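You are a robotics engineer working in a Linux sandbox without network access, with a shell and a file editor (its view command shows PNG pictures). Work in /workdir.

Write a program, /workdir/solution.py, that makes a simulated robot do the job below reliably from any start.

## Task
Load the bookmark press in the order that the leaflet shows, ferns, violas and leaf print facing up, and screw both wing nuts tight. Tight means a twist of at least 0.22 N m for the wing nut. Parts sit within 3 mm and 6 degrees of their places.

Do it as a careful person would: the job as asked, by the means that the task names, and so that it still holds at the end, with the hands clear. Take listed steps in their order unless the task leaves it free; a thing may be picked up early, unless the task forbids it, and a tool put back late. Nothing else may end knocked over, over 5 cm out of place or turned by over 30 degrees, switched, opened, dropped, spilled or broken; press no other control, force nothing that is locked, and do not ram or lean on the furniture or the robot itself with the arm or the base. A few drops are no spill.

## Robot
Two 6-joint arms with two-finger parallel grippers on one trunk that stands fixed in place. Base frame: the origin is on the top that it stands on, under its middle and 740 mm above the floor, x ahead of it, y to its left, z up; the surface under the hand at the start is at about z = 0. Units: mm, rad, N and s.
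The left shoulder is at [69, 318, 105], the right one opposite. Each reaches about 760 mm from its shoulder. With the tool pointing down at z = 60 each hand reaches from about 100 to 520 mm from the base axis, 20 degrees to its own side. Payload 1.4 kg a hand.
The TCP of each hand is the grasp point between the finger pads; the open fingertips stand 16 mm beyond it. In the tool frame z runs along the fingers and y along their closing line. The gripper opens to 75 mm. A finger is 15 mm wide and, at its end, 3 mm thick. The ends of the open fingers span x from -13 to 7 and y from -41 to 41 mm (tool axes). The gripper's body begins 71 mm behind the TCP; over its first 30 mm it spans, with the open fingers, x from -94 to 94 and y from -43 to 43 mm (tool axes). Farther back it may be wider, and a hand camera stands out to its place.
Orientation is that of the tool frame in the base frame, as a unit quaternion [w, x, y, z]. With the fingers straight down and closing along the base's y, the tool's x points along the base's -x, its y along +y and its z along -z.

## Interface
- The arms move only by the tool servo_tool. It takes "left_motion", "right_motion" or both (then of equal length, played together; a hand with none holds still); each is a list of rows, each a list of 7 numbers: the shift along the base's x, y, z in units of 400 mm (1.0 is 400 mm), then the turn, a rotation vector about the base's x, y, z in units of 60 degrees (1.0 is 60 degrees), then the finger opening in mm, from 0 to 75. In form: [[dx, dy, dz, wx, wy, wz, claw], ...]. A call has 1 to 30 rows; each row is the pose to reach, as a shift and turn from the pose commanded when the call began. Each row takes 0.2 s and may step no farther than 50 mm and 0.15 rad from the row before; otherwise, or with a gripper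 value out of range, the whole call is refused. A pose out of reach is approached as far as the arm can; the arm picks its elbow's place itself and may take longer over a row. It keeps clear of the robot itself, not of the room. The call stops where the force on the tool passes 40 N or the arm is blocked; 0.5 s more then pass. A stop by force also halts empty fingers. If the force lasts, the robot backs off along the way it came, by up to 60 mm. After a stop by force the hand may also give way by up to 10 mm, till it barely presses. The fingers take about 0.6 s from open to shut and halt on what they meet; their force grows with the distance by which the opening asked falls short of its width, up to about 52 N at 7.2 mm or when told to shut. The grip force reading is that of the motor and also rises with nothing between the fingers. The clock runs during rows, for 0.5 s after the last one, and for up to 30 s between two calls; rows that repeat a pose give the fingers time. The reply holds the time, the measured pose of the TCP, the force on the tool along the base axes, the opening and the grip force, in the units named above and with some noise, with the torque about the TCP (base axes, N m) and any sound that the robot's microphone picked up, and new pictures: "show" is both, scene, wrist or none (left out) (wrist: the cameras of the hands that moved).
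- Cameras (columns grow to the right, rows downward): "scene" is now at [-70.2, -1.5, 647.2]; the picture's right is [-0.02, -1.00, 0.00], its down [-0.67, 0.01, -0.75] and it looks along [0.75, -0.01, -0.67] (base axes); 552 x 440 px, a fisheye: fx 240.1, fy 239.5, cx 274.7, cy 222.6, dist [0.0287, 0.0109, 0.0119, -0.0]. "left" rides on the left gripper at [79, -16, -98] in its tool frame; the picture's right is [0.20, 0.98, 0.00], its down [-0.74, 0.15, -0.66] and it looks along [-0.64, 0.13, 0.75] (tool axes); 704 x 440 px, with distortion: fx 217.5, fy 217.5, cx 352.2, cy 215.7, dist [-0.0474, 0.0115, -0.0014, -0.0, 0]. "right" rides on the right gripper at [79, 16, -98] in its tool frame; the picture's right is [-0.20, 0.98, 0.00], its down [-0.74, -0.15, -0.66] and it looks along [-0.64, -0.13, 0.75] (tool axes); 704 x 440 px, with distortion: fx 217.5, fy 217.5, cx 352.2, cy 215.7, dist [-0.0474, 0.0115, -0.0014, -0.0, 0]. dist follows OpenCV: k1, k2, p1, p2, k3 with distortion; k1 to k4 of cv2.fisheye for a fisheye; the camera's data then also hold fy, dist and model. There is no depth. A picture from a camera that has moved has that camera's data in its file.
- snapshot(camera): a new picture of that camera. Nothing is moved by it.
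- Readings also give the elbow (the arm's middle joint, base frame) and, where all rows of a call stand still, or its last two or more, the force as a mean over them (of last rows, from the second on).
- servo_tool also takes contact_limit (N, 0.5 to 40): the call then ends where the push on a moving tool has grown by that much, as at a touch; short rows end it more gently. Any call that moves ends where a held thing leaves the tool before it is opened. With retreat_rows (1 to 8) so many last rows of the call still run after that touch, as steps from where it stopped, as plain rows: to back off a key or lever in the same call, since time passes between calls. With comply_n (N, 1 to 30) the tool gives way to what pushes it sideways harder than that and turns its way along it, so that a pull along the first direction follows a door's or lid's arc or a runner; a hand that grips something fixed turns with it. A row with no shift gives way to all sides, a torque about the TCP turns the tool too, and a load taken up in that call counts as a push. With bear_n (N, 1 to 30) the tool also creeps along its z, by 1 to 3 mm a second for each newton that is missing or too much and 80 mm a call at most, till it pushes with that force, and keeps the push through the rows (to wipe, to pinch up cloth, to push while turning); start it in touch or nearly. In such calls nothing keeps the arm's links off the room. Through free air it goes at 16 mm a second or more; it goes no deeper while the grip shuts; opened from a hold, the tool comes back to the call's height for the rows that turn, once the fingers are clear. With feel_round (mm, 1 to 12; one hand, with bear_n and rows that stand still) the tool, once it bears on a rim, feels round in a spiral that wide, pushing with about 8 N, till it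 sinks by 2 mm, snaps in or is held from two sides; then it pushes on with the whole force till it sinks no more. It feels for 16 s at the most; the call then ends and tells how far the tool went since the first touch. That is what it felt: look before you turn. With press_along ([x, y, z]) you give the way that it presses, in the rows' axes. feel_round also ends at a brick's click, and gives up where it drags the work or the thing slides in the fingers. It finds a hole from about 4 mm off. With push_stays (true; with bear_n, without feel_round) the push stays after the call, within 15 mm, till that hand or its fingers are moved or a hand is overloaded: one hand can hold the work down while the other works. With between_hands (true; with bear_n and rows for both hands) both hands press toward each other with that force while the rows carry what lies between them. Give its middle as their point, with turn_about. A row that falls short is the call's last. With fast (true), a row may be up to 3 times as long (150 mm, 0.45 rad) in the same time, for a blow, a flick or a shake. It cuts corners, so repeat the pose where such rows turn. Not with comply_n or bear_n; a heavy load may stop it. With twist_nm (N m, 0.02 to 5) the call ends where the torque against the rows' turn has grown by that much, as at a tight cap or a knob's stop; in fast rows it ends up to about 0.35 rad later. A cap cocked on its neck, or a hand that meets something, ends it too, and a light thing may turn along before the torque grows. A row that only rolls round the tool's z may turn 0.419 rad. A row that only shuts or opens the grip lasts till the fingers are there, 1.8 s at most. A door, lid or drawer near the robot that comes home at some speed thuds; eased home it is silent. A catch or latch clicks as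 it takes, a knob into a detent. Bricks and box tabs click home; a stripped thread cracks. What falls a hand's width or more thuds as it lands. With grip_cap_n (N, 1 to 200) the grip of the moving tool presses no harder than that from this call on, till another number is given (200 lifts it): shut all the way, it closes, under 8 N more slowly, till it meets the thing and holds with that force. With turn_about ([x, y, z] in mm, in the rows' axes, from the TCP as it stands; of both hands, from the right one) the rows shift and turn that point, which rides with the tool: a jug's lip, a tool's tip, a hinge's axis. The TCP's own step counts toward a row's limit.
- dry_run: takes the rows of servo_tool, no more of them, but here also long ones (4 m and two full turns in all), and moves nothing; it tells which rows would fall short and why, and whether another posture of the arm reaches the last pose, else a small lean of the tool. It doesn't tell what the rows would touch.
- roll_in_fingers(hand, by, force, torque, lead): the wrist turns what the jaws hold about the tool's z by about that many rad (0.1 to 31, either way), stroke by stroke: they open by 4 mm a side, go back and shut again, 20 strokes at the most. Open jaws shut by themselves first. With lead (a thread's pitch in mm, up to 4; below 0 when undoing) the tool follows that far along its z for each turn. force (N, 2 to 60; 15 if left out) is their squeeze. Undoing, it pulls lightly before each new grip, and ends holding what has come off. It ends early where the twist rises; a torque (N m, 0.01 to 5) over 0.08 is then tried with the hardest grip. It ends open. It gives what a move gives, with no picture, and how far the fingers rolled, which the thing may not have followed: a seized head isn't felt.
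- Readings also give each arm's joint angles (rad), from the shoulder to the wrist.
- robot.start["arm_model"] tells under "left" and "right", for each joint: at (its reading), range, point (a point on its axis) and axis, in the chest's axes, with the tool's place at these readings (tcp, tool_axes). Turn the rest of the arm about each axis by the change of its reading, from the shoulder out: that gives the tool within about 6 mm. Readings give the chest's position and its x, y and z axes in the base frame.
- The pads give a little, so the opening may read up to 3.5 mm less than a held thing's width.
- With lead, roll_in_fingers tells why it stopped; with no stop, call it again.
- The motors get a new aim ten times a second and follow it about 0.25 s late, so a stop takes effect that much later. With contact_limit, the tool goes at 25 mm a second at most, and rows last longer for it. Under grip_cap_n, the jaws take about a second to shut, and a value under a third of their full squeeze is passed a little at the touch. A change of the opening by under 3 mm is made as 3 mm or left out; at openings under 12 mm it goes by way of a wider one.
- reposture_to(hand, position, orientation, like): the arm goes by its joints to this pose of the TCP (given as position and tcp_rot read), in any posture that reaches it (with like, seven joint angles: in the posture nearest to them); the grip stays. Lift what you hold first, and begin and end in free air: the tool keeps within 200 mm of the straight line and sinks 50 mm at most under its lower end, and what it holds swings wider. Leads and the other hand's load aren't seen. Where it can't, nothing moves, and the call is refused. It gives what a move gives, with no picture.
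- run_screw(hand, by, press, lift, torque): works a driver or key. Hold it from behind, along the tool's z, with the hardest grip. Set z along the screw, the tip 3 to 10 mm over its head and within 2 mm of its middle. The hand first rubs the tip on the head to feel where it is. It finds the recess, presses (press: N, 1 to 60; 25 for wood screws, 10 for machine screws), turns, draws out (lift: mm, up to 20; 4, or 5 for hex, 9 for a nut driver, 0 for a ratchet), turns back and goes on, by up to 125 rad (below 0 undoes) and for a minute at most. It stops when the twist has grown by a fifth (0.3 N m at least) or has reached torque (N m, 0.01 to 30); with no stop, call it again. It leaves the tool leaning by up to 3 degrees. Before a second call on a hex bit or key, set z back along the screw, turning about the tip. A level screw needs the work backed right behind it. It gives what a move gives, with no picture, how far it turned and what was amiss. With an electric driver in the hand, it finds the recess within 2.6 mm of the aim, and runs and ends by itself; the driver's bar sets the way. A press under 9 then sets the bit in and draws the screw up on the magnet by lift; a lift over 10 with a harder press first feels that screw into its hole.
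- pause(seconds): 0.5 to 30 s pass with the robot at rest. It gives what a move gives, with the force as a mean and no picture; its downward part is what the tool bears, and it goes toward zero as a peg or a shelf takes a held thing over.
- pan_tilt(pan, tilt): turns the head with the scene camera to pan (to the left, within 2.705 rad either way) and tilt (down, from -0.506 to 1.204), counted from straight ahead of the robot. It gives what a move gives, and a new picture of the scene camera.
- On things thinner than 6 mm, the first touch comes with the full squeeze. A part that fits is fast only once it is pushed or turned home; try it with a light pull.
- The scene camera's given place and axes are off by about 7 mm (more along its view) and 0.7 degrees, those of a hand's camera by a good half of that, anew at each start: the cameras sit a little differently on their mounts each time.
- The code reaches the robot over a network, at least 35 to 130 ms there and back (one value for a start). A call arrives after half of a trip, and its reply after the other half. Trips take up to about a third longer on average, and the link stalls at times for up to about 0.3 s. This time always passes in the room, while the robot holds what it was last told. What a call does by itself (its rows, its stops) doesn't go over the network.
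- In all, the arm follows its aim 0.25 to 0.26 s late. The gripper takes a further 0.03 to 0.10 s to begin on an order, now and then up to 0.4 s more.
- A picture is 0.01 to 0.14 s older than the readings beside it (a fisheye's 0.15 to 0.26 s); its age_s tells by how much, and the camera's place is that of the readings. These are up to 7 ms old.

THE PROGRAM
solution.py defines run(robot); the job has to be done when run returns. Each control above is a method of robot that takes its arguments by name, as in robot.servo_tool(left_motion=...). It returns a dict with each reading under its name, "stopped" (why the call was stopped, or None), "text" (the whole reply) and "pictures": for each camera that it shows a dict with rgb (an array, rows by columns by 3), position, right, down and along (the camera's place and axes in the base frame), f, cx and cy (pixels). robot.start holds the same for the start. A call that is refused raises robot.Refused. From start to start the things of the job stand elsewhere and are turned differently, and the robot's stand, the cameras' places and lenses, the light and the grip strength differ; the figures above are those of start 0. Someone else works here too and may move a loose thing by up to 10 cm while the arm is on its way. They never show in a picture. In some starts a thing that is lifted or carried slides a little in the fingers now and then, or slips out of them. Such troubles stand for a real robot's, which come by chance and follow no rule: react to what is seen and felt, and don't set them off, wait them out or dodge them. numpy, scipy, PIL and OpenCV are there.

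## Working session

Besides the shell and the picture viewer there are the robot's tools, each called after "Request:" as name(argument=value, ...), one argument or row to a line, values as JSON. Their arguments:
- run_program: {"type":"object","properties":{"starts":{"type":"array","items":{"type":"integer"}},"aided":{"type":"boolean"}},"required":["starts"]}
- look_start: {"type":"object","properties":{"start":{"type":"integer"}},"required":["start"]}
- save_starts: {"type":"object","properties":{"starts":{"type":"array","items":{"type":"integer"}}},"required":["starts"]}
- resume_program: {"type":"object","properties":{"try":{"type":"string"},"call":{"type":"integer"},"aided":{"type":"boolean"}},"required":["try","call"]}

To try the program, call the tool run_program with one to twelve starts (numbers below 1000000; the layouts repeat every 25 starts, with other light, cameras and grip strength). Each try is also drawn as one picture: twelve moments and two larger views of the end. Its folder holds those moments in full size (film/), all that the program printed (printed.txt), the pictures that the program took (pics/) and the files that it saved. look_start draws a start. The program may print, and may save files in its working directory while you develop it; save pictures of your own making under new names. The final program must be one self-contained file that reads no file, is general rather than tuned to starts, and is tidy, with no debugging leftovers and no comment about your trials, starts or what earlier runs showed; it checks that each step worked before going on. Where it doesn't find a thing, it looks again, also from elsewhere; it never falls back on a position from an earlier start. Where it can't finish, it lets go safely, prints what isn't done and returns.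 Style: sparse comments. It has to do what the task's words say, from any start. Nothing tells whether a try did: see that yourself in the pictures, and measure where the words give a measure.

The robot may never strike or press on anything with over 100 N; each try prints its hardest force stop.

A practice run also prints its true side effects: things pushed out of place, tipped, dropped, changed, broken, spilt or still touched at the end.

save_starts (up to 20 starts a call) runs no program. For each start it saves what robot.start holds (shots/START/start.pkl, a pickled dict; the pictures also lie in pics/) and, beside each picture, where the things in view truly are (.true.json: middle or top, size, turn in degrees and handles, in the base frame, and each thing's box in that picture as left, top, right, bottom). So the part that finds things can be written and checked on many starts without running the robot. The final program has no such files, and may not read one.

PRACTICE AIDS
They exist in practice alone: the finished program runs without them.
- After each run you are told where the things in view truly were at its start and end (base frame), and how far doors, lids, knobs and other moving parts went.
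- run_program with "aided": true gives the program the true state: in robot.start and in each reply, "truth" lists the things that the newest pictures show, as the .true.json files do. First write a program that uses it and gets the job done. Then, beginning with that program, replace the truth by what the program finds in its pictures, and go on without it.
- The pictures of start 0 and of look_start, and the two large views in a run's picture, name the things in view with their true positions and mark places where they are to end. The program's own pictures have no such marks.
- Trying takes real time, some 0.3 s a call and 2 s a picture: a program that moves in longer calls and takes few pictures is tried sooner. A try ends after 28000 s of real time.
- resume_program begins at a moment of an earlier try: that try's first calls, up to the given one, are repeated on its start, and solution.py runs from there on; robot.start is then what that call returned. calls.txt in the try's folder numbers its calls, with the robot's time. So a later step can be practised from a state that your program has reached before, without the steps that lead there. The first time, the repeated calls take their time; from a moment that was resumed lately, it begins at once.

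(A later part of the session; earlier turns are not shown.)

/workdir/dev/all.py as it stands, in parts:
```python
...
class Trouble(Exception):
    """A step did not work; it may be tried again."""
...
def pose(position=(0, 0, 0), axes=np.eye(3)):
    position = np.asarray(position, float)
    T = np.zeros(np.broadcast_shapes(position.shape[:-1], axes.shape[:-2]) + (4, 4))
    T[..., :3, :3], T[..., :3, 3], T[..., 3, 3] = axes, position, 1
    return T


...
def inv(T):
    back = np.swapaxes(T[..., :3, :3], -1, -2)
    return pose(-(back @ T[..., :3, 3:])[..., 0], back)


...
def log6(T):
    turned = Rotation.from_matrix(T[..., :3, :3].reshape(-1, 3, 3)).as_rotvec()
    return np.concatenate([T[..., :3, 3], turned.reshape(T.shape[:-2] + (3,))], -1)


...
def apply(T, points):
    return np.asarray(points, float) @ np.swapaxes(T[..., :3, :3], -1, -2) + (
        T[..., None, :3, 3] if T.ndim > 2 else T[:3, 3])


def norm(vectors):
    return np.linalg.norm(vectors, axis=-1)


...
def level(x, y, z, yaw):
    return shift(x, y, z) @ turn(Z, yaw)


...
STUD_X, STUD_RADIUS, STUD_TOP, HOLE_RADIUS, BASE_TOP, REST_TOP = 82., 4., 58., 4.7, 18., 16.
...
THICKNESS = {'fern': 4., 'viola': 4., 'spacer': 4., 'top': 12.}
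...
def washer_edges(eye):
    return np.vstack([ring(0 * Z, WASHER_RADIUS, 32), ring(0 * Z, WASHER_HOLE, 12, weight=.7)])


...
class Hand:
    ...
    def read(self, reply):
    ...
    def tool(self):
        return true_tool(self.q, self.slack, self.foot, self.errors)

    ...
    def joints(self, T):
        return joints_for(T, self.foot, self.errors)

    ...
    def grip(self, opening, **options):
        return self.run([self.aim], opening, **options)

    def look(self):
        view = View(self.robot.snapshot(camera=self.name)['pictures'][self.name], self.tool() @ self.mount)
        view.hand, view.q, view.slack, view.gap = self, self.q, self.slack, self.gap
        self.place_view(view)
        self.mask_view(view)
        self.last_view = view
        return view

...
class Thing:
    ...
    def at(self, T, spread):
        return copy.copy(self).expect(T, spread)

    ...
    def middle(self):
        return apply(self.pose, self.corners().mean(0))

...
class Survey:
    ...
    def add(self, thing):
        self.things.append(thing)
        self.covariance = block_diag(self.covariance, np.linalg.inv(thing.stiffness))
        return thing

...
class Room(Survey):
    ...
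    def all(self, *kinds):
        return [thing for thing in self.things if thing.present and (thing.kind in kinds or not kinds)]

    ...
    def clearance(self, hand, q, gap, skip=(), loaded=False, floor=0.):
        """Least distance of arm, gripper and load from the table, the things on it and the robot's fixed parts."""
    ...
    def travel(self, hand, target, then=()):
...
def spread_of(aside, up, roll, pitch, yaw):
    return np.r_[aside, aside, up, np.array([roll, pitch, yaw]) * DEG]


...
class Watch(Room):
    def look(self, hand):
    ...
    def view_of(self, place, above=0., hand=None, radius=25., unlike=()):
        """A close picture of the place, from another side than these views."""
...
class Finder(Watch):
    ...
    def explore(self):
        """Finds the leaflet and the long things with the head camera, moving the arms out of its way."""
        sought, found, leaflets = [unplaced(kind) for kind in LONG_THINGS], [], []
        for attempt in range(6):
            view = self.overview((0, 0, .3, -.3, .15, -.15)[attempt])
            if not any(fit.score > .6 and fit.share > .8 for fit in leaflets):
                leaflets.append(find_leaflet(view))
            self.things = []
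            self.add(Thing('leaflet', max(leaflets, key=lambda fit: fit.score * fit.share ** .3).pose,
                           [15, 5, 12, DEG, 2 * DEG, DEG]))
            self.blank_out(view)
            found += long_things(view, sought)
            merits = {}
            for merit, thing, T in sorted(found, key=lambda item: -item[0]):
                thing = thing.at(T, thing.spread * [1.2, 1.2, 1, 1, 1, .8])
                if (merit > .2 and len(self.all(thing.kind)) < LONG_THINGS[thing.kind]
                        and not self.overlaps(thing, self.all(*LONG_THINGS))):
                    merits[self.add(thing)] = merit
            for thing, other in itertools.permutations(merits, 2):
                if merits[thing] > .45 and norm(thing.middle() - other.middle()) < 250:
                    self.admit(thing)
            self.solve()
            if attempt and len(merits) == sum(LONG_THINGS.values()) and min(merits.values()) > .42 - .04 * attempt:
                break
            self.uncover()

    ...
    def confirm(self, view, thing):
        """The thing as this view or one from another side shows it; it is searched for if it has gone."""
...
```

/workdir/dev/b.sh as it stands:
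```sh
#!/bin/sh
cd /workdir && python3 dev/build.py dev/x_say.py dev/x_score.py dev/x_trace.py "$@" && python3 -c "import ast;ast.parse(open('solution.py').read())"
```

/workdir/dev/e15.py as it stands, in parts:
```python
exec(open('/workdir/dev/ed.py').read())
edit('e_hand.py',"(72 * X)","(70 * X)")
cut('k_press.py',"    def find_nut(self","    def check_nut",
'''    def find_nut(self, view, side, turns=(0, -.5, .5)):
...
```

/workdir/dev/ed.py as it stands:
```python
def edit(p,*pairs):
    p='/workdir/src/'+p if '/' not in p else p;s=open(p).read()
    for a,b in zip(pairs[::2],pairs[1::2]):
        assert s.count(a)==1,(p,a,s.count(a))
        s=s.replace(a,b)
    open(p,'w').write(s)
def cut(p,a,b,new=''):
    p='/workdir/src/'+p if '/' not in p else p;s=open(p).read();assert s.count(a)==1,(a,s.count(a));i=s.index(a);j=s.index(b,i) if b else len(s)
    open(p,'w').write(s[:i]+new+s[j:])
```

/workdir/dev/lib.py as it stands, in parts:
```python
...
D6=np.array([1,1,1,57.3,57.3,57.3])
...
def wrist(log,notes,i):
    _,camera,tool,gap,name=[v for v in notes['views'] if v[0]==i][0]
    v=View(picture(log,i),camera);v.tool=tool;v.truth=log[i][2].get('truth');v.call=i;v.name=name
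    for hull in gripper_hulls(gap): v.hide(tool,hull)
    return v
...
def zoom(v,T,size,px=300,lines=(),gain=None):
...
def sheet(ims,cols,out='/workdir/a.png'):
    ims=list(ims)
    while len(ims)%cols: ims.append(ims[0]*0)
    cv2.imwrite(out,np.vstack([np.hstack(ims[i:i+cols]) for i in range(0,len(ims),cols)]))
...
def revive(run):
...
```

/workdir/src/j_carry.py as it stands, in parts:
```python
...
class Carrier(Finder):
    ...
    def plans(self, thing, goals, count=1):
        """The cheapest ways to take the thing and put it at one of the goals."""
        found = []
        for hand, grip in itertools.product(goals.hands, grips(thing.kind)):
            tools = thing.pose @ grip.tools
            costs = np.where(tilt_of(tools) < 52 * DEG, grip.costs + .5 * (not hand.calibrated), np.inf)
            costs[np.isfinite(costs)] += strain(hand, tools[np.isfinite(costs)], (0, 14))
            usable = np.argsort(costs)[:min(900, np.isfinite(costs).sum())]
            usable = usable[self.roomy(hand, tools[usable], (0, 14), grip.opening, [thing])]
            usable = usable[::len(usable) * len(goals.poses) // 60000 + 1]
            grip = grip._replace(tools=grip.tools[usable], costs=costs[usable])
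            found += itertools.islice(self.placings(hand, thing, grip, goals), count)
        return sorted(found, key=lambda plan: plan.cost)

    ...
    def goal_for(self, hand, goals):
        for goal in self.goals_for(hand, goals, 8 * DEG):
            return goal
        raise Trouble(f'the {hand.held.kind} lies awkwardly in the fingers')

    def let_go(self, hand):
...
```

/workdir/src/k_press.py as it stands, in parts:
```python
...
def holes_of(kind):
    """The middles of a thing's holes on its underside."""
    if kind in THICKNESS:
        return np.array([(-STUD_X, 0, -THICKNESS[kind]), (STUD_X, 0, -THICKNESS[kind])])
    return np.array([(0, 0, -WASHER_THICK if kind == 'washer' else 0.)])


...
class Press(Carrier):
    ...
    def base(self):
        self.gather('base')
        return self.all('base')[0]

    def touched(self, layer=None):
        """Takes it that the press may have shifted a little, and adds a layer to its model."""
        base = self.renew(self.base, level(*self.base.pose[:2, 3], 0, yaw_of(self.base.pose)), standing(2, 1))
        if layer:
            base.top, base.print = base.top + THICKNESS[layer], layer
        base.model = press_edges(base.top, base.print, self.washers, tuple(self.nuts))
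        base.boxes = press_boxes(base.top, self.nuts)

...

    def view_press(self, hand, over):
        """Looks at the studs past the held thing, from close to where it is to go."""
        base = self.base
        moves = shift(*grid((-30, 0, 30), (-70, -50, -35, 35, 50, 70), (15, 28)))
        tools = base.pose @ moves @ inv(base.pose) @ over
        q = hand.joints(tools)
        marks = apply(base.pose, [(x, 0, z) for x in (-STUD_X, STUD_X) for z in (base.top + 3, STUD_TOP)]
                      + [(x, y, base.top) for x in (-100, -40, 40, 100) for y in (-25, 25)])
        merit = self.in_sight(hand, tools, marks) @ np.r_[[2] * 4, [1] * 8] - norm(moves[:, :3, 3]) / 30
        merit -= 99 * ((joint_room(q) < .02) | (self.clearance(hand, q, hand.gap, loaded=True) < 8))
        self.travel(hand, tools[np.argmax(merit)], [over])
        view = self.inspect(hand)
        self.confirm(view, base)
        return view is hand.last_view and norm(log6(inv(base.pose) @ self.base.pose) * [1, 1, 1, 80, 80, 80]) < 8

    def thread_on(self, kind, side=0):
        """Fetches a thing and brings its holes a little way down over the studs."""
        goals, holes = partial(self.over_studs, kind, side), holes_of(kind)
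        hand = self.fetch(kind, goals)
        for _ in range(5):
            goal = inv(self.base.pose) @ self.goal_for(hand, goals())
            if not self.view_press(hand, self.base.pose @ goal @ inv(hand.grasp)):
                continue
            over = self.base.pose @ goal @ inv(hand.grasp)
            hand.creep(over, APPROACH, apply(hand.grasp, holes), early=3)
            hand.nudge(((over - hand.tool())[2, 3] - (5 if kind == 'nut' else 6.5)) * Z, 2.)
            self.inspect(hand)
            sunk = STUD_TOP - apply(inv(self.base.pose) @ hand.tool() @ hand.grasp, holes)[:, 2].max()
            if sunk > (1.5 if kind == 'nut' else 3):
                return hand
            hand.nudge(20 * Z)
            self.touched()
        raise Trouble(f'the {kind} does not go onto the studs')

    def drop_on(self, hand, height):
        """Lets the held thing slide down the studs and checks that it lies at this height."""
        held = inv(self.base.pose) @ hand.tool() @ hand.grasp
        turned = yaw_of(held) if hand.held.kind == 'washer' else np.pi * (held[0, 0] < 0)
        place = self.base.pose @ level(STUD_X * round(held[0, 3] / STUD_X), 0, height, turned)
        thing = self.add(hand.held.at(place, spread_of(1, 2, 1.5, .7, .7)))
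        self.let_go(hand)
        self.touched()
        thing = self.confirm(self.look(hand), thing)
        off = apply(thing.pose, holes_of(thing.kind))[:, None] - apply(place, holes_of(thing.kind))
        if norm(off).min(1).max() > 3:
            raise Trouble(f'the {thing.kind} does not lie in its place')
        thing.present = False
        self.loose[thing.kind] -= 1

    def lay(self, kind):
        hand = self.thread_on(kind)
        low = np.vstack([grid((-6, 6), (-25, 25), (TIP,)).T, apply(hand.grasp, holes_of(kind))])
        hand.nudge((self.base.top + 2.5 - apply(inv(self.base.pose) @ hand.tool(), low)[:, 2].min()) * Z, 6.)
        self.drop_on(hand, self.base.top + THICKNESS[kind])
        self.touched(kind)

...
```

View /workdir/a.png

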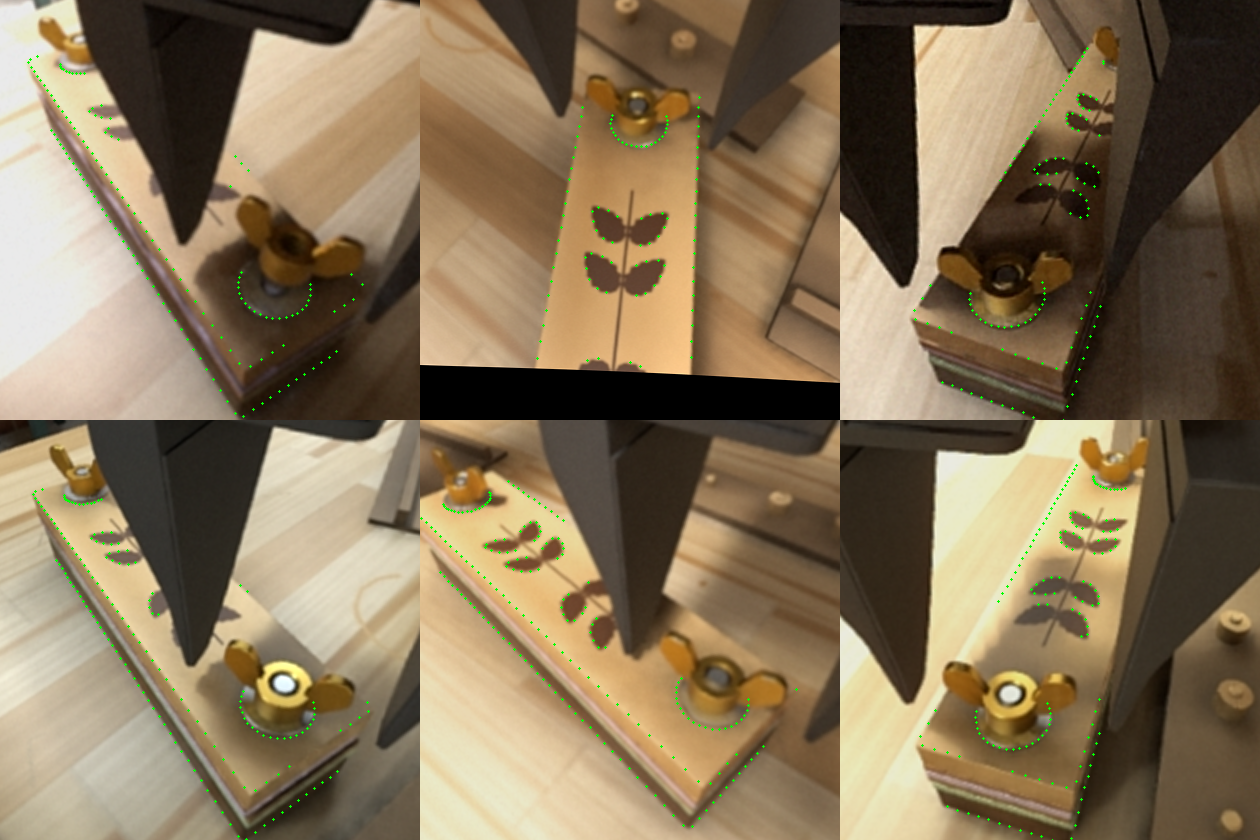

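```bash
cd /workdir && cat src/g_room.py; cat dev/x_trace.py | head -80; cat dev/x_score.py dev/tail_log.py
```

```text
# ---------------------------------------------------------------- keeping clear of things

LIMBS, CRUISE, BORDER = 11, 32., 140.
COMPASS = ring(0 * Z, 1, 24)[:, :3]
TRUNK = (((-90, -35, 0), (35, 35, 800)), ((-60, -60, 0), (60, 60, 60)))
PARKED = ((190, 150, 0), (240, 200, .35), (300, 140, .1), (450, 130, .3), (490, 120, .35))


class Room(Survey):
    def __init__(self, hands):
        super().__init__(hands)
        self.random = np.random.default_rng(0)
        known = np.vstack([(hand.foot + 60 * X, hand.home + 75 * X, hand.foot - 80 * X) for hand in hands])
        self.extent = (known @ COMPASS.T).max(0) + 80

    def all(self, *kinds):
        return [thing for thing in self.things if thing.present and (thing.kind in kinds or not kinds)]

    def other(self, hand):
        return self.hands[1 - self.hands.index(hand)]

    def admit(self, thing):
        """Widens the work area to take in one of the job's things.

        Tall things may stand anywhere outside it, and a wall right behind the leaflet.
        """
        reach = (apply(thing.pose, thing.corners()) @ COMPASS.T).max(0) + BORDER
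        for leaflet in self.all('leaflet'):
            behind = COMPASS @ leaflet.pose[:3, 2] < -.8
            reach[behind] = np.minimum(reach, COMPASS @ leaflet.pose[:3, 3] + 60)[behind]
        self.extent = np.maximum(self.extent, reach)
        return thing

    def inside(self, points):
        return (self.extent - points @ COMPASS.T).min(-1)

    def off_body(self, hand, centres):
        """Distances of the arm's balls from the trunk and the other arm's foot, of the gripper's also from its own arm."""
        room = box_distance(centres - self.other(hand).foot, (0, 0, -105), (0, 0, 270)) - 85
        for box in TRUNK:
            room = np.minimum(room, box_distance(centres, *box))
        own = box_distance(centres - hand.foot, (0, 0, -105), (0, 0, 10)) - 70
        own = np.minimum(own, norm(centres[:, :, None] - centres[:, None, -LIMBS:3 - LIMBS]).min(-1) - 40)
        room[:, :-LIMBS] = np.minimum(room, own)[:, :-LIMBS]
        return room - hand.berth

    def clearance(self, hand, q, gap, skip=(), loaded=False, floor=0.):
        """Least distance of arm, gripper and load from the table, the things on it and the robot's fixed parts."""
        if not np.size(q):
            return np.zeros(np.shape(q)[:-1])
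        centres, radii = hand.balls(np.reshape(q, (-1, 6)), gap, loaded)
        room = np.min([centres[..., 2] - floor, self.inside(centres) + 15, self.off_body(hand, centres)], 0) - radii
        for thing in self.all():
            if thing not in skip:
                near = centres[..., 2] - radii < apply(thing.pose, thing.corners())[:, 2].max() + 25
                sizes = np.broadcast_to(radii, near.shape)[near]
                room[near] = np.minimum(room[near], thing.distance(centres[near]) - sizes)
        return room.min(1).reshape(np.shape(q)[:-1])

    def apart(self, hand, q, other_q):
        """Least distance of the arm from those parts of the other one that stand out from its foot."""
        other = self.other(hand)
        centres, radii = hand.balls(np.reshape(q, (-1, 6)), 75, True)
        others, sizes = other.balls(other_q, 75, True)
        outer = norm((others - other.foot)[:, :2]) > 45
        gaps = cdist(centres.reshape(-1, 3), others[outer]) - sizes[outer]
        return (gaps.min(1).reshape(centres.shape[:2]) - radii).min(1).reshape(np.shape(q)[:-1])

    def free(self, hand, q):
        gap = hand.gap if hand.held else max(hand.gap, hand.opening)
        room = np.minimum(self.clearance(hand, q, gap, loaded=True, floor=CRUISE),
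                          self.apart(hand, q, self.other(hand).q) - 28 - hand.berth)
        return room if hand.calibrated else room - 15

    def route(self, hand, goal, margin=16.):
        """Joint-space stops of a short way to the goal that keeps clear of everything."""
        begin = hand.aim
        tight = np.minimum(self.free(hand, np.array([begin, goal])) - 2, margin)
        ends = forward(np.array([begin, goal]), hand.foot)[0]

        def lengths(nodes):
            points = apply(forward(nodes, hand.foot)[0], [(0, 0, 0), (100, 0, -100)])
            return cdist(*[points.reshape(len(nodes), -1)] * 2) + 60 * cdist(nodes, nodes) + 60

        def passable(a, b):
            path = np.linspace(a, b, int(lengths(np.array([a, b]))[0, 1] / 22) + 3)
            away = norm(forward(path, hand.foot)[0][:, None, :3, 3] - ends[:, :3, 3])
            return (self.free(hand, path) > np.minimum(margin, (tight + away / 4).min(1))).all()

        nodes, checked = np.array([begin, goal]), {}
        for spread in (0, 25, 50, 90):
            if spread:
                stops = self.waypoints(hand, begin, goal, spread)
                nodes = np.vstack([nodes, stops[self.free(hand, stops) > margin + 3][:30]])
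            costs = lengths(nodes)
            for _ in range(150):
                for (i, j), good in checked.items():
                    costs[i, j] *= good
                previous, stops = dijkstra(costs, indices=0, return_predecessors=True)[1], [1]
                while previous[stops[0]] >= 0:
                    stops.insert(0, previous[stops[0]])
                if stops[0]:
                    break
                for leg in zip(stops, stops[1:]):
                    if leg not in checked:
                        checked[leg] = passable(*nodes[list(leg)])
                    if not checked[leg]:
                        break
                else:
                    return nodes[stops[1:]]
        raise Trouble(f'the {hand.name} arm has no clear way')

    def waypoints(self, hand, begin, goal, spread, count=200):
        shares = self.random.uniform(-.25, 1.25, (count, 1)).clip(0, 1)
        q = begin + shares * (goal - begin)
        places = forward(q, hand.foot)[0][:, :3, 3] + self.random.normal(size=(count, 3)) * [spread, spread, 0]
        places[:, 2] += self.random.uniform(0, 60 + spread, count)
        q[:, 3] -= (q[:, 1:4].sum(1) - np.pi + .2) * self.random.random(count) ** 2
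        q[:, 3:] += self.random.normal(size=(count, 3)) * [.002, .002, .005] * spread
        q = inverse(pose(places, forward(q, hand.foot)[0][:, :3, :3]), hand.foot)
        return q[joint_room(q) > .03]

    def drive(self, hand, goal, margin=16.):
        for stop in self.route(hand, goal, margin):
            hand.run(hand.paced(np.linspace(hand.aim, stop, 30), 22 if hand.held else 32))

    def parking(self, hand):
        heading, (out, up, tilt) = np.arange(-90, 91, 15)[:, None] * DEG, np.transpose(PARKED)
        spots = hand.joints(level(*hand.foot[:2], 0, heading) @ shift(out, 0, up) @ downward(0, -tilt)).reshape(-1, 6)
        spots = spots[joint_room(spots) > .03]
        return spots[self.free(hand, spots) > 14]

    def unhindered(self, hand, q):
        """At which of these postures the other arm is out of the way or can be parked so."""
        other = self.other(hand)
        good = self.apart(hand, q, other.q) > 45
        if not good.all():
            spots = self.parking(other)
            away = norm(forward(spots, other.foot)[0][:, :3, 3] - forward(q[~good], hand.foot)[0][:, :3, 3].mean(0))
            for spot in spots[np.argsort(-away)[:3]]:
                good |= self.apart(hand, q, spot) > 45
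        return good

    def make_way(self, hand, stops):
        """Parks the other arm clear of the hand's way through these joint-space stops."""
        other, stops = self.other(hand), [hand.aim, *stops]
        path = np.concatenate([np.linspace(a, b, 8) for a, b in zip(stops, stops[1:])])
        if self.apart(hand, path, other.q).min() < 65 + hand.berth:
            spots = self.parking(other)
            merits = [min(self.apart(hand, path, spot).min(), 120) - 15 * norm(spot - other.q) for spot in spots]
            if merits:
                self.drive(other, spots[np.argmax(merits)])

    def travel(self, hand, target, then=()):
        stops = hand.joints(np.array([target, *then]))
        if joint_room(stops[0]) < 0:
            raise Trouble('a pose is out of reach')
        self.make_way(hand, stops)
        if self.apart(hand, stops, self.other(hand).q).min() < 32:
            raise Trouble("the arms are in each other's way")
        self.drive(hand, stops[0])




VERBOSE = False
def hook(cls, name, after=None, before=None):
    f = getattr(cls, name)
    def g(s, *a, **k):
        if before: before(s, *a, **k)
        r = f(s, *a, **k)
        if after: after(s, r, *a, **k)
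        return r
    setattr(cls, name, g)
def note(*a):
    import io, contextlib
    b = io.StringIO()
    with contextlib.redirect_stdout(b): say(*a)
    NOTES.setdefault('lines', []).append(b.getvalue().rstrip())
    with open('trace.txt', 'a') as f: f.write(b.getvalue())
    if VERBOSE: print(b.getvalue().rstrip())
def loud(*a):
    note(*a)
    if not VERBOSE: say(*a)
_tinit = Trouble.__init__
def _ti(s, *a):
    _tinit(s, *a); import sys
    f = sys._getframe(1); names = []
    while f and len(names) < 5:
        if f.f_code.co_name not in ('g', '<genexpr>', '<lambda>'): names.append(f.f_code.co_name)
        f = f.f_back
    (note if 'view_of' in names or 'tour' in names or 'uncover' in names else loud)('TROUBLE', *a, '/'.join(names))
Trouble.__init__ = _ti
def _keep(s, *a, **k):
    global J
    J = s
def _fit(v, t):
    f = v.fits.get(t); return 'none' if f is None else f'{f.score:.2f}/{f.share:.2f}/{v.astray.get(t, -1) if v.sightings else -1:.1f}'
hook(Finder, 'explore', lambda s, r: note('explored', len(s.overviews), score(s)), _keep)
hook(Finder, 'search', lambda s, r, lost, *a: note('found', lost.kind, r.middle()), lambda s, lost, *a: (note if lost.kind == 'nut' and not s.all('rest') else loud)('search', lost.kind))
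hook(Finder, 'take_stock', lambda s, r: (note('stock', len(s.views), score(s)), [note('nut', n.pose[2, :3] * 57.3, apply(n.pose, 5 * Z), sum(n in v.sightings for v in s.views)) for n in s.all('nut')], NOTES.update(stock=[(t.kind, t.pose, t.spread) for t in s.all()], errors=[h.errors for h in s.hands])))
hook(Watch, 'tour', lambda s, r, h, *a: note('tour', h.name, h.calibrated, h.errors[:6] / DEG, h.errors[6:9]))
hook(Finder, 'recognise', lambda s, r, v, t: note('  see', t.kind, bool(r), _fit(v, t), '' if r is None or r is t else 'renewed ' + _fit(v, r), '%.2f' % evidence([v], 'nut', t.pose[None], NUT_BODY).mean() if t.kind == 'nut' else '%.2f' % washer_merit([v], t.pose[None])[0] if t.kind == 'washer' else ''))
hook(Carrier, 'pick_up', lambda s, r, p: note('picked', r, p.hand.gap), lambda s, p: note('pick', p.thing.kind, p.grip.width, p.hand.name, p.cost, p.thing.middle(), tilt_of(p.thing.pose @ p.tool) / DEG, '->', p.goal[:3, 3], tilt_of(p.goal @ p.tool) / DEG))
_inspect = Carrier.inspect
def _ins(s, h):
    g = h.grasp; v = _inspect(s, h); note('  held', v.held.score, log6(inv(g) @ h.grasp) * D6, h.gap, h.force); return v
Carrier.inspect = _ins
hook(Hand, 'creep', lambda s, r, T, *a, **k: note('  creep', r, (s.tool() - T)[2, 3]))
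hook(Carrier, 'set_down', lambda s, r, h, g: note('set down', r.kind, r.pose[2, :3] * 57.3, (r.pose - g)[:3, 3]))
hook(Carrier, 'drag', lambda s, r, t: loud('drag', t.kind, r))
hook(Press, 'move_press', lambda s, r, *a: loud('moved press', log6(inv(s.origin) @ s.base.pose) * D6))
hook(Press, 'thread_on', lambda s, r, *a: note('threaded', log6(inv(s.base.pose) @ r.tool() @ r.grasp) * D6))
hook(Press, 'drop_on', lambda s, r, *a: note('dropped', log6(inv(s.base.pose) @ [t for t in s.things if t.kind != 'base'][-1].pose) * D6))
hook(Press, 'find_nut', lambda s, r, v, side, *a: note('  nut', r, s.nuts[side][0], wrap(s.nuts[side][1] - s._was[1]) / DEG, _fit(v, s.base), log6(inv([t for t in s.things if t.kind == 'base'][-2].pose) @ s.base.pose)[[0, 1, 5]] * D6[[0, 1, 5]], _nut_truth()), lambda s, v, side, *a: setattr(s, '_was', s.nuts[side]))
def _nut_truth():
    return ' '.join(f"T{t['foot_top_z'][0]:.0f}/{t['tilt']}/{t['yaw']:.0f}" for t in (REC.truth or []) if t['name'] == 'wing nut' and t['centre'][2] > 40 or 'base' in t['name'])
def _st0(s, h, *a): s._n = len(s.idle_twists[h]); s._l = len(REC.log)
def _st1(s, r, h, side, tools, width, force, limit=None):
    F = max(x[2][h.name + '_ft_force'][2] for x in REC.log[s._l:])
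    (loud if limit == TIGHT else note)('stroke', r, len(tools), 'gap', REC.log[s._l][2][h.name + '_finger_gap'], 'F', F, *[round(t * 100) for t in s.idle_twists[h][s._n:]])
hook(Press, 'stroke', _st1, _st0)
hook(Hand, 'look', lambda s, r: setattr(r, 'call', len(REC.log) - 1))


NAMES = {'bookmark press base': 'base', 'fern blotter': 'fern', 'viola blotter': 'viola', 'corrugated spacer': 'spacer', 'press top board': 'top', 'wing nut board': 'board', 'wide washer': 'washer', 'wing nut': 'nut', 'leaflet': 'leaflet'}
def true_things():
    out = []
    for n, a, r in REC.log:
        for t in r.get('truth') or []:
            if t['name'] in NAMES:
                out = [o for o in out if o['name'] != t['name'] or norm(np.subtract(o['centre'], t['centre'])) > 20] + [t]
    return out
def score(J):
    T = true_things(); s = ''
    for t in J.all(*set(NAMES.values()) - {'leaflet'}):
        m = t.middle(); d = [norm(m[:2] - o['centre'][:2]) for o in T if NAMES[o['name']] == t.kind] or [999]
        s += f' {t.kind[:2]}{min(d):.0f}'
    return s


# ---- dev only
import pickle, time, traceback
np.set_printoptions(precision=2, suppress=True, linewidth=170)
class Recorder:
    def __init__(s, robot):
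        s._r = robot; s.start = robot.start; s.Refused = robot.Refused; s.log = []; s.n = 0; s.truth = robot.start.get('truth'); s.keep('start', {}, robot.start)
    def keep(s, name, args, r):
        if r.get('truth'): s.truth = r['truth']
        r = dict(r); r['pictures'] = {c: dict(p, rgb=cv2.imencode('.png', p['rgb'])[1]) for c, p in r.get('pictures', {}).items()}
        s.log.append((name, args, r))
    def __getattr__(s, name):
        def call(**args):
            try: r = getattr(s._r, name)(**args)
            except s.Refused as e: s.log.append((name, args, dict(refused=str(e), pictures={}))); raise
            s.keep(name, args, r); return r
        return call
_run = run
def run(robot):
    global REC
    rec = REC = Recorder(robot); t = time.process_time()
    try: _run(rec)
    finally:
        if 'J' in globals(): NOTES['views'] = [(v.call, v.camera, v.tool, v.gap, v.hand.name) for v in J.views]; NOTES['things'] = [(t.kind, t.pose, t.present, t.top) for t in J.things]; NOTES['hands'] = [(h.errors, h.mount) for h in J.hands]
        NOTES['source'] = open('solution.py').read(); data = pickle.dumps((rec.log, NOTES))
        for i in range(0, len(data), 20000000): open(f'log{i // 20000000}.part', 'wb').write(data[i:i + 20000000])
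        print('cpu', round(time.process_time() - t), 'MB', __import__('resource').getrusage(0).ru_maxrss // 1024)
```

```bash
cd /workdir && cat > /tmp/t.py <<'E'
import glob,re,numpy as np
rows=[];dr=[]
for f in sorted(glob.glob('/workdir/runs/04[34]*/trace.txt')):
    for l in open(f):
        if 'threaded' in l or 'dropped' in l:
            v=[float(x) for x in re.findall(r'-?\d+\.?\d*(?:e[-+]\d+)?',l.split(' ',2)[2])]
            x=abs(v[0]);x=x-82 if x>40 else x
            (rows if 'threaded' in l else dr).append((round(np.hypot(x,v[1]),1),f[18:-10],l.split()[0],v))
for R in rows,dr:
    R.sort();print(len(R),[r[0] for r in R[::len(R)//10]])
    for r in R[-6:]:print(r)
print(np.percentile([abs((r[3][2]+1)%2-1) for r in dr],[50,90,100]))
E
python3 /tmp/t.py
```

```text
146 [np.float64(0.0), np.float64(0.2), np.float64(0.4), np.float64(0.4), np.float64(0.5), np.float64(0.6), np.float64(0.7), np.float64(0.8), np.float64(1.0), np.float64(1.3), np.float64(1.7)]
(np.float64(1.7), 'start122', '#273', [-80.5, 0.8, 56.2, -1.6, 7.4, -30.2])
(np.float64(1.7), 'start122', '#449', [82.0, -1.7, 54.0, 1.7, -2.3, -167.1])
(np.float64(1.8), 'start111', '#155', [0.3, -1.8, 55.9, 0.6, 0.4, 179.8])
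(np.float64(2.0), 'start119', '#234', [-82.8, 1.8, 55.8, -10.2, 3.3, 74.6])
(np.float64(2.0), 'start122', '#251', [82.7, -1.9, 54.4, 0.2, 1.2, -135.2])
(np.float64(3.7), 'start123', '#602', [-85.7, -0.1, 54.8, -0.0, 1.5, -161.1])
116 [np.float64(0.0), np.float64(0.2), np.float64(0.3), np.float64(0.4), np.float64(0.5), np.float64(0.7), np.float64(0.7), np.float64(0.8), np.float64(1.0), np.float64(1.2), np.float64(1.4)]
(np.float64(1.4), 'start113', '#252', [-80.8, 0.7, 47.6, 0.7, 0.6, 74.9])
(np.float64(1.4), 'start123', '#206', [-0.8, -1.2, 44.8, -0.2, -0.0, 0.2])
(np.float64(1.7), 'start104', '#133', [0.3, 1.7, 27.8, -0.1, 0.1, 0.2])
(np.float64(1.7), 'start112', '#200', [1.6, 0.6, 45.2, -0.0, 0.9, -179.9])
(np.float64(2.7), 'start113', '#220', [81.5, -2.7, 47.3, -0.1, 0.2, 104.6])
(np.float64(3.6), 'start117', '#200', [3.4, 1.3, 34.0, -0.9, -0.8, 0.4])
[0.6  0.85 1.  ]
```

```bash
cd /workdir && cat > /tmp/e2.py <<'E'
exec(open('/workdir/dev/ed.py').read())
edit('k_press.py',
"def view_press(self, hand, over):","def view_press(self, hand, over, chance):",
"""        self.travel(hand, tools[np.argmax(merit)], [over])
""","""        self.travel(hand, tools[np.argmax(merit + chance * self.random.random(len(merit)))], [over])
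""",
"""        for _ in range(5):
            goal = inv(self.base.pose) @ self.goal_for(hand, goals())
            if not self.view_press(hand, self.base.pose @ goal @ inv(hand.grasp)):
""","""        for attempt in range(6):
            goal = inv(self.base.pose) @ self.goal_for(hand, goals())
            if not self.view_press(hand, self.base.pose @ goal @ inv(hand.grasp), 2. * attempt):
""",
"""            sunk = STUD_TOP - apply(inv(self.base.pose) @ hand.tool() @ hand.grasp, holes)[:, 2].max()
            if sunk > (1.5 if kind == 'nut' else 3):
""","""            off = apply(inv(self.base.pose) @ hand.tool() @ hand.grasp, holes) - apply(goal, holes)
            if off[:, 2].max() < (-1.5 if kind == 'nut' else -3) and norm(off[:, :2]).max() < 3:
""")
cut('k_press.py',"        place = self.base.pose @ level(STUD_X * round","    def lay(self","""        place = level(STUD_X * round(held[0, 3] / STUD_X), 0, height, turned)
        thing = self.add(hand.held.at(self.base.pose @ place, spread_of(1, 2, 1.5, .7, .7)))
        self.let_go(hand)
        self.touched()
        views, holes = [self.look(hand)], holes_of(thing.kind)
        for attempt in range(3):
            if attempt:
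                views.append(self.view_of(self.base.middle(), height, radius=70., unlike=views))
                self.confirm(views[-1], self.base)
            thing = self.confirm(views[-1], thing)
            off = apply(inv(self.base.pose) @ thing.pose, holes)[:, None] - apply(place, holes)
            if norm(off).min(1).max() < 3.5:
                thing.present = False
                self.loose[thing.kind] -= 1
                return
        raise Trouble(f'the {thing.kind} does not lie in its place')

""")
edit('j_carry.py',
"""            usable = usable[::len""","""            if thing.kind in THICKNESS:
                usable = usable[self.clearance(hand, hand.joints(tools[usable]), grip.width, [thing], floor=-2.2) > .5]
            usable = usable[::len""")
E
python3 /tmp/e2.py && dev/b.sh && rm -rf runs/03* && free -m
```

```text
               total        used        free      shared  buff/cache   available
Mem:            3984         372        3019          13         815        3612
Swap:              0           0           0
```

Request:
run_program(
  starts=[117,121,122,104,120],
  aided=true,
)

```text
start 117: the program ran to its end; ended at 1345 s after 981 calls; force stops 0; side effects: none; picture: runs/045_start117/film.png
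truly, at the start (base frame, mm): bookmark press base middle [261.0, 287.0, 29.0], turned 121.0 degrees; fern blotter middle [563.0, 450.0, 18.0], turned -18.0 degrees; corrugated spacer middle [232.0, 130.0, 18.0], turned -20.0 degrees; viola blotter middle [539.0, 374.0, 18.0], turned -18.0 degrees; corrugated spacer middle [587.0, 526.0, 18.0], turned -18.0 degrees; press top board middle [224.0, 29.0, 22.0], turned 165.0 degrees; wide washer middle [460.0, 205.0, 19.0], turned -135.0 degrees; wide washer middle [429.0, 174.0, 19.0], turned -135.0 degrees; wing nut middle [465.0, 295.0, 9.0], turned -137.0 degrees; wing nut middle [524.0, 239.0, 17.0], turned 46.0 degrees; yard pilea middle [235.0, -440.0, 98.0], turned 153.0 degrees; leaflet middle [584.0, 84.0, 133.0], turned -134.0 degrees; press board rest middle [219.0, 93.0, 8.0], turned -110.0 degrees; blotter rest middle [563.0, 450.0, 8.0], turned -108.0 degrees; wing nut board middle [445.0, 190.0, 10.0], turned -135.0 degrees
truly, at the end (base frame, mm): bookmark press base middle [261.0, 284.0, 29.0], turned 112.0 degrees; fern blotter middle [262.0, 284.0, 20.0], turned -68.0 degrees; corrugated spacer middle [261.0, 285.0, 24.0], turned -68.0 degrees; corrugated spacer middle [261.0, 284.0, 32.0], turned -68.0 degrees; press top board middle [261.0, 284.0, 40.0], turned 112.0 degrees; wide washer middle [291.0, 209.0, 47.0], turned -58.0 degrees; wing nut middle [230.0, 360.0, 58.0], turned 161.0 degrees; wing nut middle [292.0, 209.0, 58.0], turned -168.0 degrees; press board rest middle [219.0, 93.0, 8.0], turned -110.0 degrees; wing nut board middle [445.0, 189.0, 10.0], turned -136.0 degrees; yard pilea middle [235.0, -440.0, 98.0], turned 153.0 degrees; leaflet middle [584.0, 84.0, 133.0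], turned -134.0 degrees; blotter rest middle [563.0, 450.0, 8.0], turned -108.0 degrees
#65 search spacer
#112 moved press [-10.5 -9.1 0.2 0.0 0.1 -3.4]
#310 search nut
#623 stroke True 18 gap 2.40 F 29.70 5 14 13 19 15 27 22 23 26 28 28 35 31 43
#648 search nut
#978 stroke True 18 gap 2.40 F 28.90 15 24 37 30 29 30 36 39
The press is loaded and both wing nuts are tight.
cpu 111 MB 634

start 121: the program ran to its end; ended at 1402 s after 972 calls; force stops 0; side effects: none; picture: runs/045_start121/film.png
truly, at the start (base frame, mm): bookmark press base middle [146.0, 73.0, 29.0], turned 1.0 degrees; fern blotter middle [280.0, 270.0, 18.0], turned -21.0 degrees; corrugated spacer middle [368.0, -173.0, 18.0], turned 15.0 degrees; viola blotter middle [251.0, 195.0, 18.0], turned -21.0 degrees; corrugated spacer middle [309.0, 345.0, 18.0], turned -21.0 degrees; press top board middle [462.0, -308.0, 17.0], turned -80.0 degrees; wide washer middle [355.0, -22.0, 19.0], turned -73.0 degrees; wing nut middle [305.0, -8.0, 9.0], turned -90.0 degrees; wing nut middle [457.0, 83.0, 9.0], turned -67.0 degrees; press board rest middle [378.0, -212.0, 8.0], turned -75.0 degrees; blotter rest middle [280.0, 270.0, 8.0], turned -111.0 degrees; wing nut board middle [348.0, -1.0, 10.0], turned -73.0 degrees; leaflet middle [635.0, -9.0, 133.0], turned -90.0 degrees; yard pothos middle [687.0, 605.0, 87.0], turned -95.0 degrees; yard pilea middle [677.0, -595.0, 98.0], turned -162.0 degrees
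truly, at the end (base frame, mm): bookmark press base middle [146.0, 73.0, 29.0], turned -7.0 degrees; press top board middle [146.0, 73.0, 40.0], turned 173.0 degrees; wide washer middle [64.0, 84.0, 47.0], turned -165.0 degrees; wide washer middle [227.0, 63.0, 47.0], turned 90.0 degrees; wing nut middle [64.0, 84.0, 58.0], turned -38.0 degrees; wing nut middle [227.0, 62.0, 58.0], turned -58.0 degrees; press board rest middle [378.0, -212.0, 8.0], turned -75.0 degrees; blotter rest middle [280.0, 270.0, 8.0], turned -111.0 degrees; wing nut board middle [347.0, -1.0, 10.0], turned -73.0 degrees; leaflet middle [635.0, -9.0, 133.0], turned -90.0 degrees
#87 moved press [32.6 -30.8 0.0 0.0 -0.1 -66.2]
#318 search nut
#336 TROUBLE the left arm was stopped: stopped in row 17 (left hand): the held thing left the tool; the commanded pose is now the measured one run/_logged_run/drive/travel/view_press
#337 search nut
#631 stroke True 18 gap 2.60 F 29.40 13 15 21 28 30 25 23 32 30 36 40
#657 search nut
#949 stroke True 18 gap 2.40 F 29.10 13 12 14 20 24 19 20 26 29 32 30 29 47
#970 moved press [-0.0 -1.3 0.4 -0.1 -0.2 -8.3]
The press is loaded and both wing nuts are tight.
cpu 124 MB 670

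start 122: the program ran to its end; ended at 1479 s after 1033 calls; force stops 0; side effects: none; picture: runs/045_start122/film.png
truly, at the start (base frame, mm): bookmark press base middle [170.0, -30.0, 29.0], turned 176.0 degrees; fern blotter middle [304.0, 294.0, 18.0], turned -20.0 degrees; corrugated spacer middle [304.0, -173.0, 18.0], turned 6.0 degrees; viola blotter middle [277.0, 218.0, 18.0], turned -20.0 degrees; corrugated spacer middle [332.0, 369.0, 18.0], turned -20.0 degrees; press top board middle [375.0, -294.0, 20.0], turned -58.0 degrees; wing nut middle [399.0, 88.0, 8.0], turned -1.0 degrees; wing nut middle [445.0, 7.0, 9.0], turned 131.0 degrees; blotter rest middle [304.0, 294.0, 8.0], turned -110.0 degrees; press board rest middle [309.0, -212.0, 8.0], turned -84.0 degrees; wing nut board middle [346.0, -7.0, 10.0], turned -95.0 degrees; leaflet middle [598.0, -34.0, 133.0], turned -91.0 degrees; yard pothos middle [687.0, 605.0, 87.0], turned -95.0 degrees; yard pilea middle [677.0, -595.0, 98.0], turned -162.0 degrees
truly, at the end (base frame, mm): bookmark press base middle [186.0, -33.0, 29.0], turned -176.0 degrees; fern blotter middle [186.0, -33.0, 20.0], turned -177.0 degrees; corrugated spacer middle [186.0, -33.0, 24.0], turned 4.0 degrees; viola blotter middle [186.0, -32.0, 28.0], turned -176.0 degrees; corrugated spacer middle [186.0, -32.0, 32.0], turned -176.0 degrees; press top board middle [186.0, -32.0, 40.0], turned 4.0 degrees; wide washer middle [268.0, -27.0, 47.0], turned -164.0 degrees; wide washer middle [104.0, -38.0, 47.0], turned -54.0 degrees; wing nut middle [104.0, -38.0, 58.0], turned -7.0 degrees; wing nut middle [268.0, -28.0, 58.0], turned 171.0 degrees; wing nut board middle [345.0,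 -7.0, 10.0], turned -94.0 degrees; press board rest middle [309.0, -212.0, 8.0], turned -84.0 degrees; leaflet middle [598.0, -34.0, 133.0], turned -91.0 degrees; blotter rest middle [304.0, 294.0, 8.0], turned -110.0 degrees
#80 moved press [-29.7 37.1 0.1 0.0 0.2 51.9]
#116 TROUBLE the right arm was stopped: stopped in row 7 (right hand): the held thing left the tool; the commanded pose is now the measured one run/_logged_run/glide/pick_up/fetch
#117 search spacer
#317 search nut
#658 stroke True 18 gap 2.60 F 31.20 21 35 23 25 28 34 32 31 40 36
#669 TROUBLE the left arm was stopped: stopped in row 6 (left hand): the held thing left the tool; the commanded pose is now the measured one run/_logged_run/glide/pick_up/fetch
#670 search nut
#705 search nut
#1008 stroke True 18 gap 2.60 F 30.10 22 26 31 29 36 41 40
#1031 moved press [-17.1 0.8 0.4 -0.1 0.2 8.2]
The press is loaded and both wing nuts are tight.
cpu 119 MB 658

start 104: the program ran to its end; ended at 1353 s after 919 calls; force stops 0; side effects: none; picture: runs/045_start104/film.png
truly, at the start (base frame, mm): bookmark press base middle [285.0, -94.0, 29.0], turned -93.0 degrees; fern blotter middle [232.0, 179.0, 18.0], turned -14.0 degrees; corrugated spacer middle [298.0, -289.0, 18.0], turned 9.0 degrees; viola blotter middle [212.0, 102.0, 18.0], turned -14.0 degrees; corrugated spacer middle [251.0, 257.0, 18.0], turned -14.0 degrees; press top board middle [238.0, -367.0, 20.0], turned -12.0 degrees; wide washer middle [388.0, -35.0, 19.0], turned -86.0 degrees; wide washer middle [391.0, -79.0, 19.0], turned -86.0 degrees; wing nut middle [190.0, -140.0, 9.0], turned 164.0 degrees; wing nut middle [433.0, -44.0, 9.0], turned 36.0 degrees; press board rest middle [304.0, -329.0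, 8.0], turned -81.0 degrees; blotter rest middle [232.0, 179.0, 8.0], turned -104.0 degrees; wing nut board middle [389.0, -57.0, 10.0], turned -86.0 degrees; leaflet middle [615.0, -107.0, 133.0], turned -81.0 degrees; yard pothos middle [687.0, 505.0, 87.0], turned -95.0 degrees
truly, at the end (base frame, mm): bookmark press base middle [285.0, -80.0, 29.0], turned -99.0 degrees; fern blotter middle [285.0, -80.0, 20.0], turned -99.0 degrees; corrugated spacer middle [286.0, -80.0, 24.0], turned 81.0 degrees; viola blotter middle [286.0, -80.0, 28.0], turned 81.0 degrees; corrugated spacer middle [285.0, -80.0, 32.0], turned -99.0 degrees; press top board middle [285.0, -80.0, 40.0], turned 81.0 degrees; wide washer middle [273.0, -161.0, 47.0], turned 21.0 degrees; wide washer middle [297.0, 1.0, 47.0], turned 128.0 degrees; wing nut middle [298.0, 1.0, 58.0], turned 86.0 degrees; wing nut middle [273.0, -162.0, 58.0], turned 5.0 degrees; wing nut board middle [389.0, -57.0, 10.0], turned -86.0 degrees; press board rest middle [304.0, -329.0, 8.0], turned -81.0 degrees; blotter rest middle [232.0, 179.0, 8.0], turned -104.0 degrees; leaflet middle [615.0, -107.0, 133.0], turned -81.0 degrees
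#328 search nut
#624 stroke True 18 gap 2.40 F 31.00 13 15 21 28 27 34 34 32 32 36 41
#651 search nut
#916 stroke True 18 gap 2.40 F 29.50 8 10 18 18 26 33 29 30 37 35 41 42
The press is loaded and both wing nuts are tight.
cpu 108 MB 633

start 120: the program ran to its end; ended at 406 s after 257 calls; force stops 0; side effects: none; picture: runs/045_start120/film.png
truly, at the start (base frame, mm): bookmark press base middle [345.0, 225.0, 29.0], turned -143.0 degrees; fern blotter middle [532.0, 395.0, 18.0], turned -27.0 degrees; corrugated spacer middle [251.0, 69.0, 18.0], turned -57.0 degrees; viola blotter middle [495.0, 324.0, 18.0], turned -27.0 degrees; corrugated spacer middle [569.0, 466.0, 18.0], turned -27.0 degrees; press top board middle [166.0, 80.0, 22.0], turned -62.0 degrees; wide washer middle [411.0, 166.0, 19.0], turned -136.0 degrees; wide washer middle [379.0, 135.0, 19.0], turned -136.0 degrees; wing nut middle [400.0, 56.0, 9.0], turned 159.0 degrees; wing nut middle [231.0, 239.0, 9.0], turned -103.0 degrees; wing nut board middle [395.0, 151.0, 10.0], turned -136.0 degrees; blotter rest middle [532.0, 395.0, 8.0], turned -117.0 degrees; press board rest middle [218.0, 47.0, 8.0], turned -147.0 degrees; yard pilea middle [199.0, -475.0, 98.0], turned 153.0 degrees; leaflet middle [640.0, 36.0, 133.0], turned -134.0 degrees
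truly, at the end (base frame, mm): bookmark press base middle [345.0, 224.0, 29.0], turned -143.0 degrees; fern blotter middle [346.0, 224.0, 20.0], turned 37.0 degrees; corrugated spacer middle [345.0, 224.0, 24.0], turned 37.0 degrees; viola blotter middle [345.0, 225.0, 28.0], turned 37.0 degrees; corrugated spacer middle [345.0, 224.0, 32.0], turned 37.0 degrees; press top board middle [345.0, 225.0, 40.0], turned 37.0 degrees; wide washer middle [411.0, 166.0, 19.0], turned -133.0 degrees; wide washer middle [411.0, 274.0, 47.0], turned -138.0 degrees; wing nut middle [400.0, 56.0, 9.0], turned 159.0 degrees; wing nut middle [231.0, 239.0, 9.0], turned -103.0 degrees; wing nut board middle [395.0, 151.0, 10.0], turned -136.0 degrees; blotter rest middle [532.0, 395.0, 8.0], turned -117.0 degrees; yard pilea middle [199.0, -475.0, 98.0], turned 153.0 degrees; press board rest middle [218.0, 47.0, 8.0], turned -147.0 degrees; leaflet middle [640.0, 36.0, 133.0], turned -134.0 degrees
#43 search spacer
#248 TROUBLE the left arm was stopped: stopped in row 7 (left hand): the held thing left the tool; the commanded pose is now the measured one run/_logged_run/glide/pick_up/fetch
#249 search washer
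#255 drag washer False
#255 TROUBLE the washer cannot be taken fetch/thread_on/add_washer/attempt/run
#255 drag washer False
#255 TROUBLE the washer cannot be taken fetch/thread_on/add_washer/attempt/run
#255 drag washer False
#255 TROUBLE the washer cannot be taken fetch/thread_on/add_washer/attempt/run
#255 drag washer False
#255 TROUBLE the washer cannot be taken fetch/thread_on/add_washer/attempt/run
#255 drag washer False
#255 TROUBLE the washer cannot be taken fetch/thread_on/add_washer/attempt/run
#255 drag washer False
#255 TROUBLE the washer cannot be taken fetch/thread_on/add_washer/attempt/run
#255 drag washer False
#255 TROUBLE the washer cannot be taken fetch/thread_on/add_washer/attempt/run
Stopped because the washer cannot be taken. Not done: put on a washer, screw a wing nut tight, screw a wing nut tight, put the press back.
cpu 66 MB 512
```

```bash
cd /workdir && grep -A14 "^#23[0-9] pick" runs/045_start120/trace.txt | tail -16 | cut -c1-200; cd dev && cat > /tmp/t.py <<'E'
import sys;sys.path.insert(0,'/workdir/dev')
from lib import *
J,log,notes=revive('045_start120')
for t in notes['things']:
    if t[0] in('washer','board'):print(t[0],log6(t[1])*D6,t[2])
w=J.all('washer')[0]
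print(inv(J.all('board')[0].pose)@w.pose[:,3])
ims=[]
for v in notes['views']:
    if v[0]>236:
        V=wrist(log,notes,v[0]);ims.append(zoom(V,w.pose,90,320,[washer_edges(0)[:,:3]]))
sheet(ims,4)
E
python3 /tmp/t.py
```

```text
#239 pick washer 22.80 left 3.21 [416.7 163.7 18.8] 0.23 -> [285.8 172.6 60.0] 0.00
#241   see washer True 0.67/1.00/0.2  0.68
#246   creep 0.23 -0.28
#248 TROUBLE the left arm was stopped: stopped in row 7 (left hand): the held thing left the tool; the commanded pose is now the measured one run/_logged_run/glide/pick_up/fetch
#249 search washer
#255 found washer [418.3 271.2 41.7]
#255 drag washer False
#255 TROUBLE the washer cannot be taken fetch/thread_on/add_washer/attempt/run
#255 drag washer False
#255 TROUBLE the washer cannot be taken fetch/thread_on/add_washer/attempt/run
#255 drag washer False
#255 TROUBLE the washer cannot be taken fetch/thread_on/add_washer/attempt/run
#255 drag washer False
#255 TROUBLE the washer cannot be taken fetch/thread_on/add_washer/attempt/run
#255 drag washer False
board [401.29 148.27  -0.1   -0.03   0.19  44.  ] True
washer [385.41 133.02  19.7   -0.21  -0.11  44.04] False
washer [417.01 163.67  19.69  -0.22  -0.07  44.04] False
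washer [415.82 272.09  48.25  -0.3   -0.03  52.56] False
washer [416.   163.54  63.45   0.17   0.25  44.18] False
washer [418.28 271.21  42.73  -0.97  -0.73  -0.  ] True
[97.49 76.66 43.08  1.  ]
```

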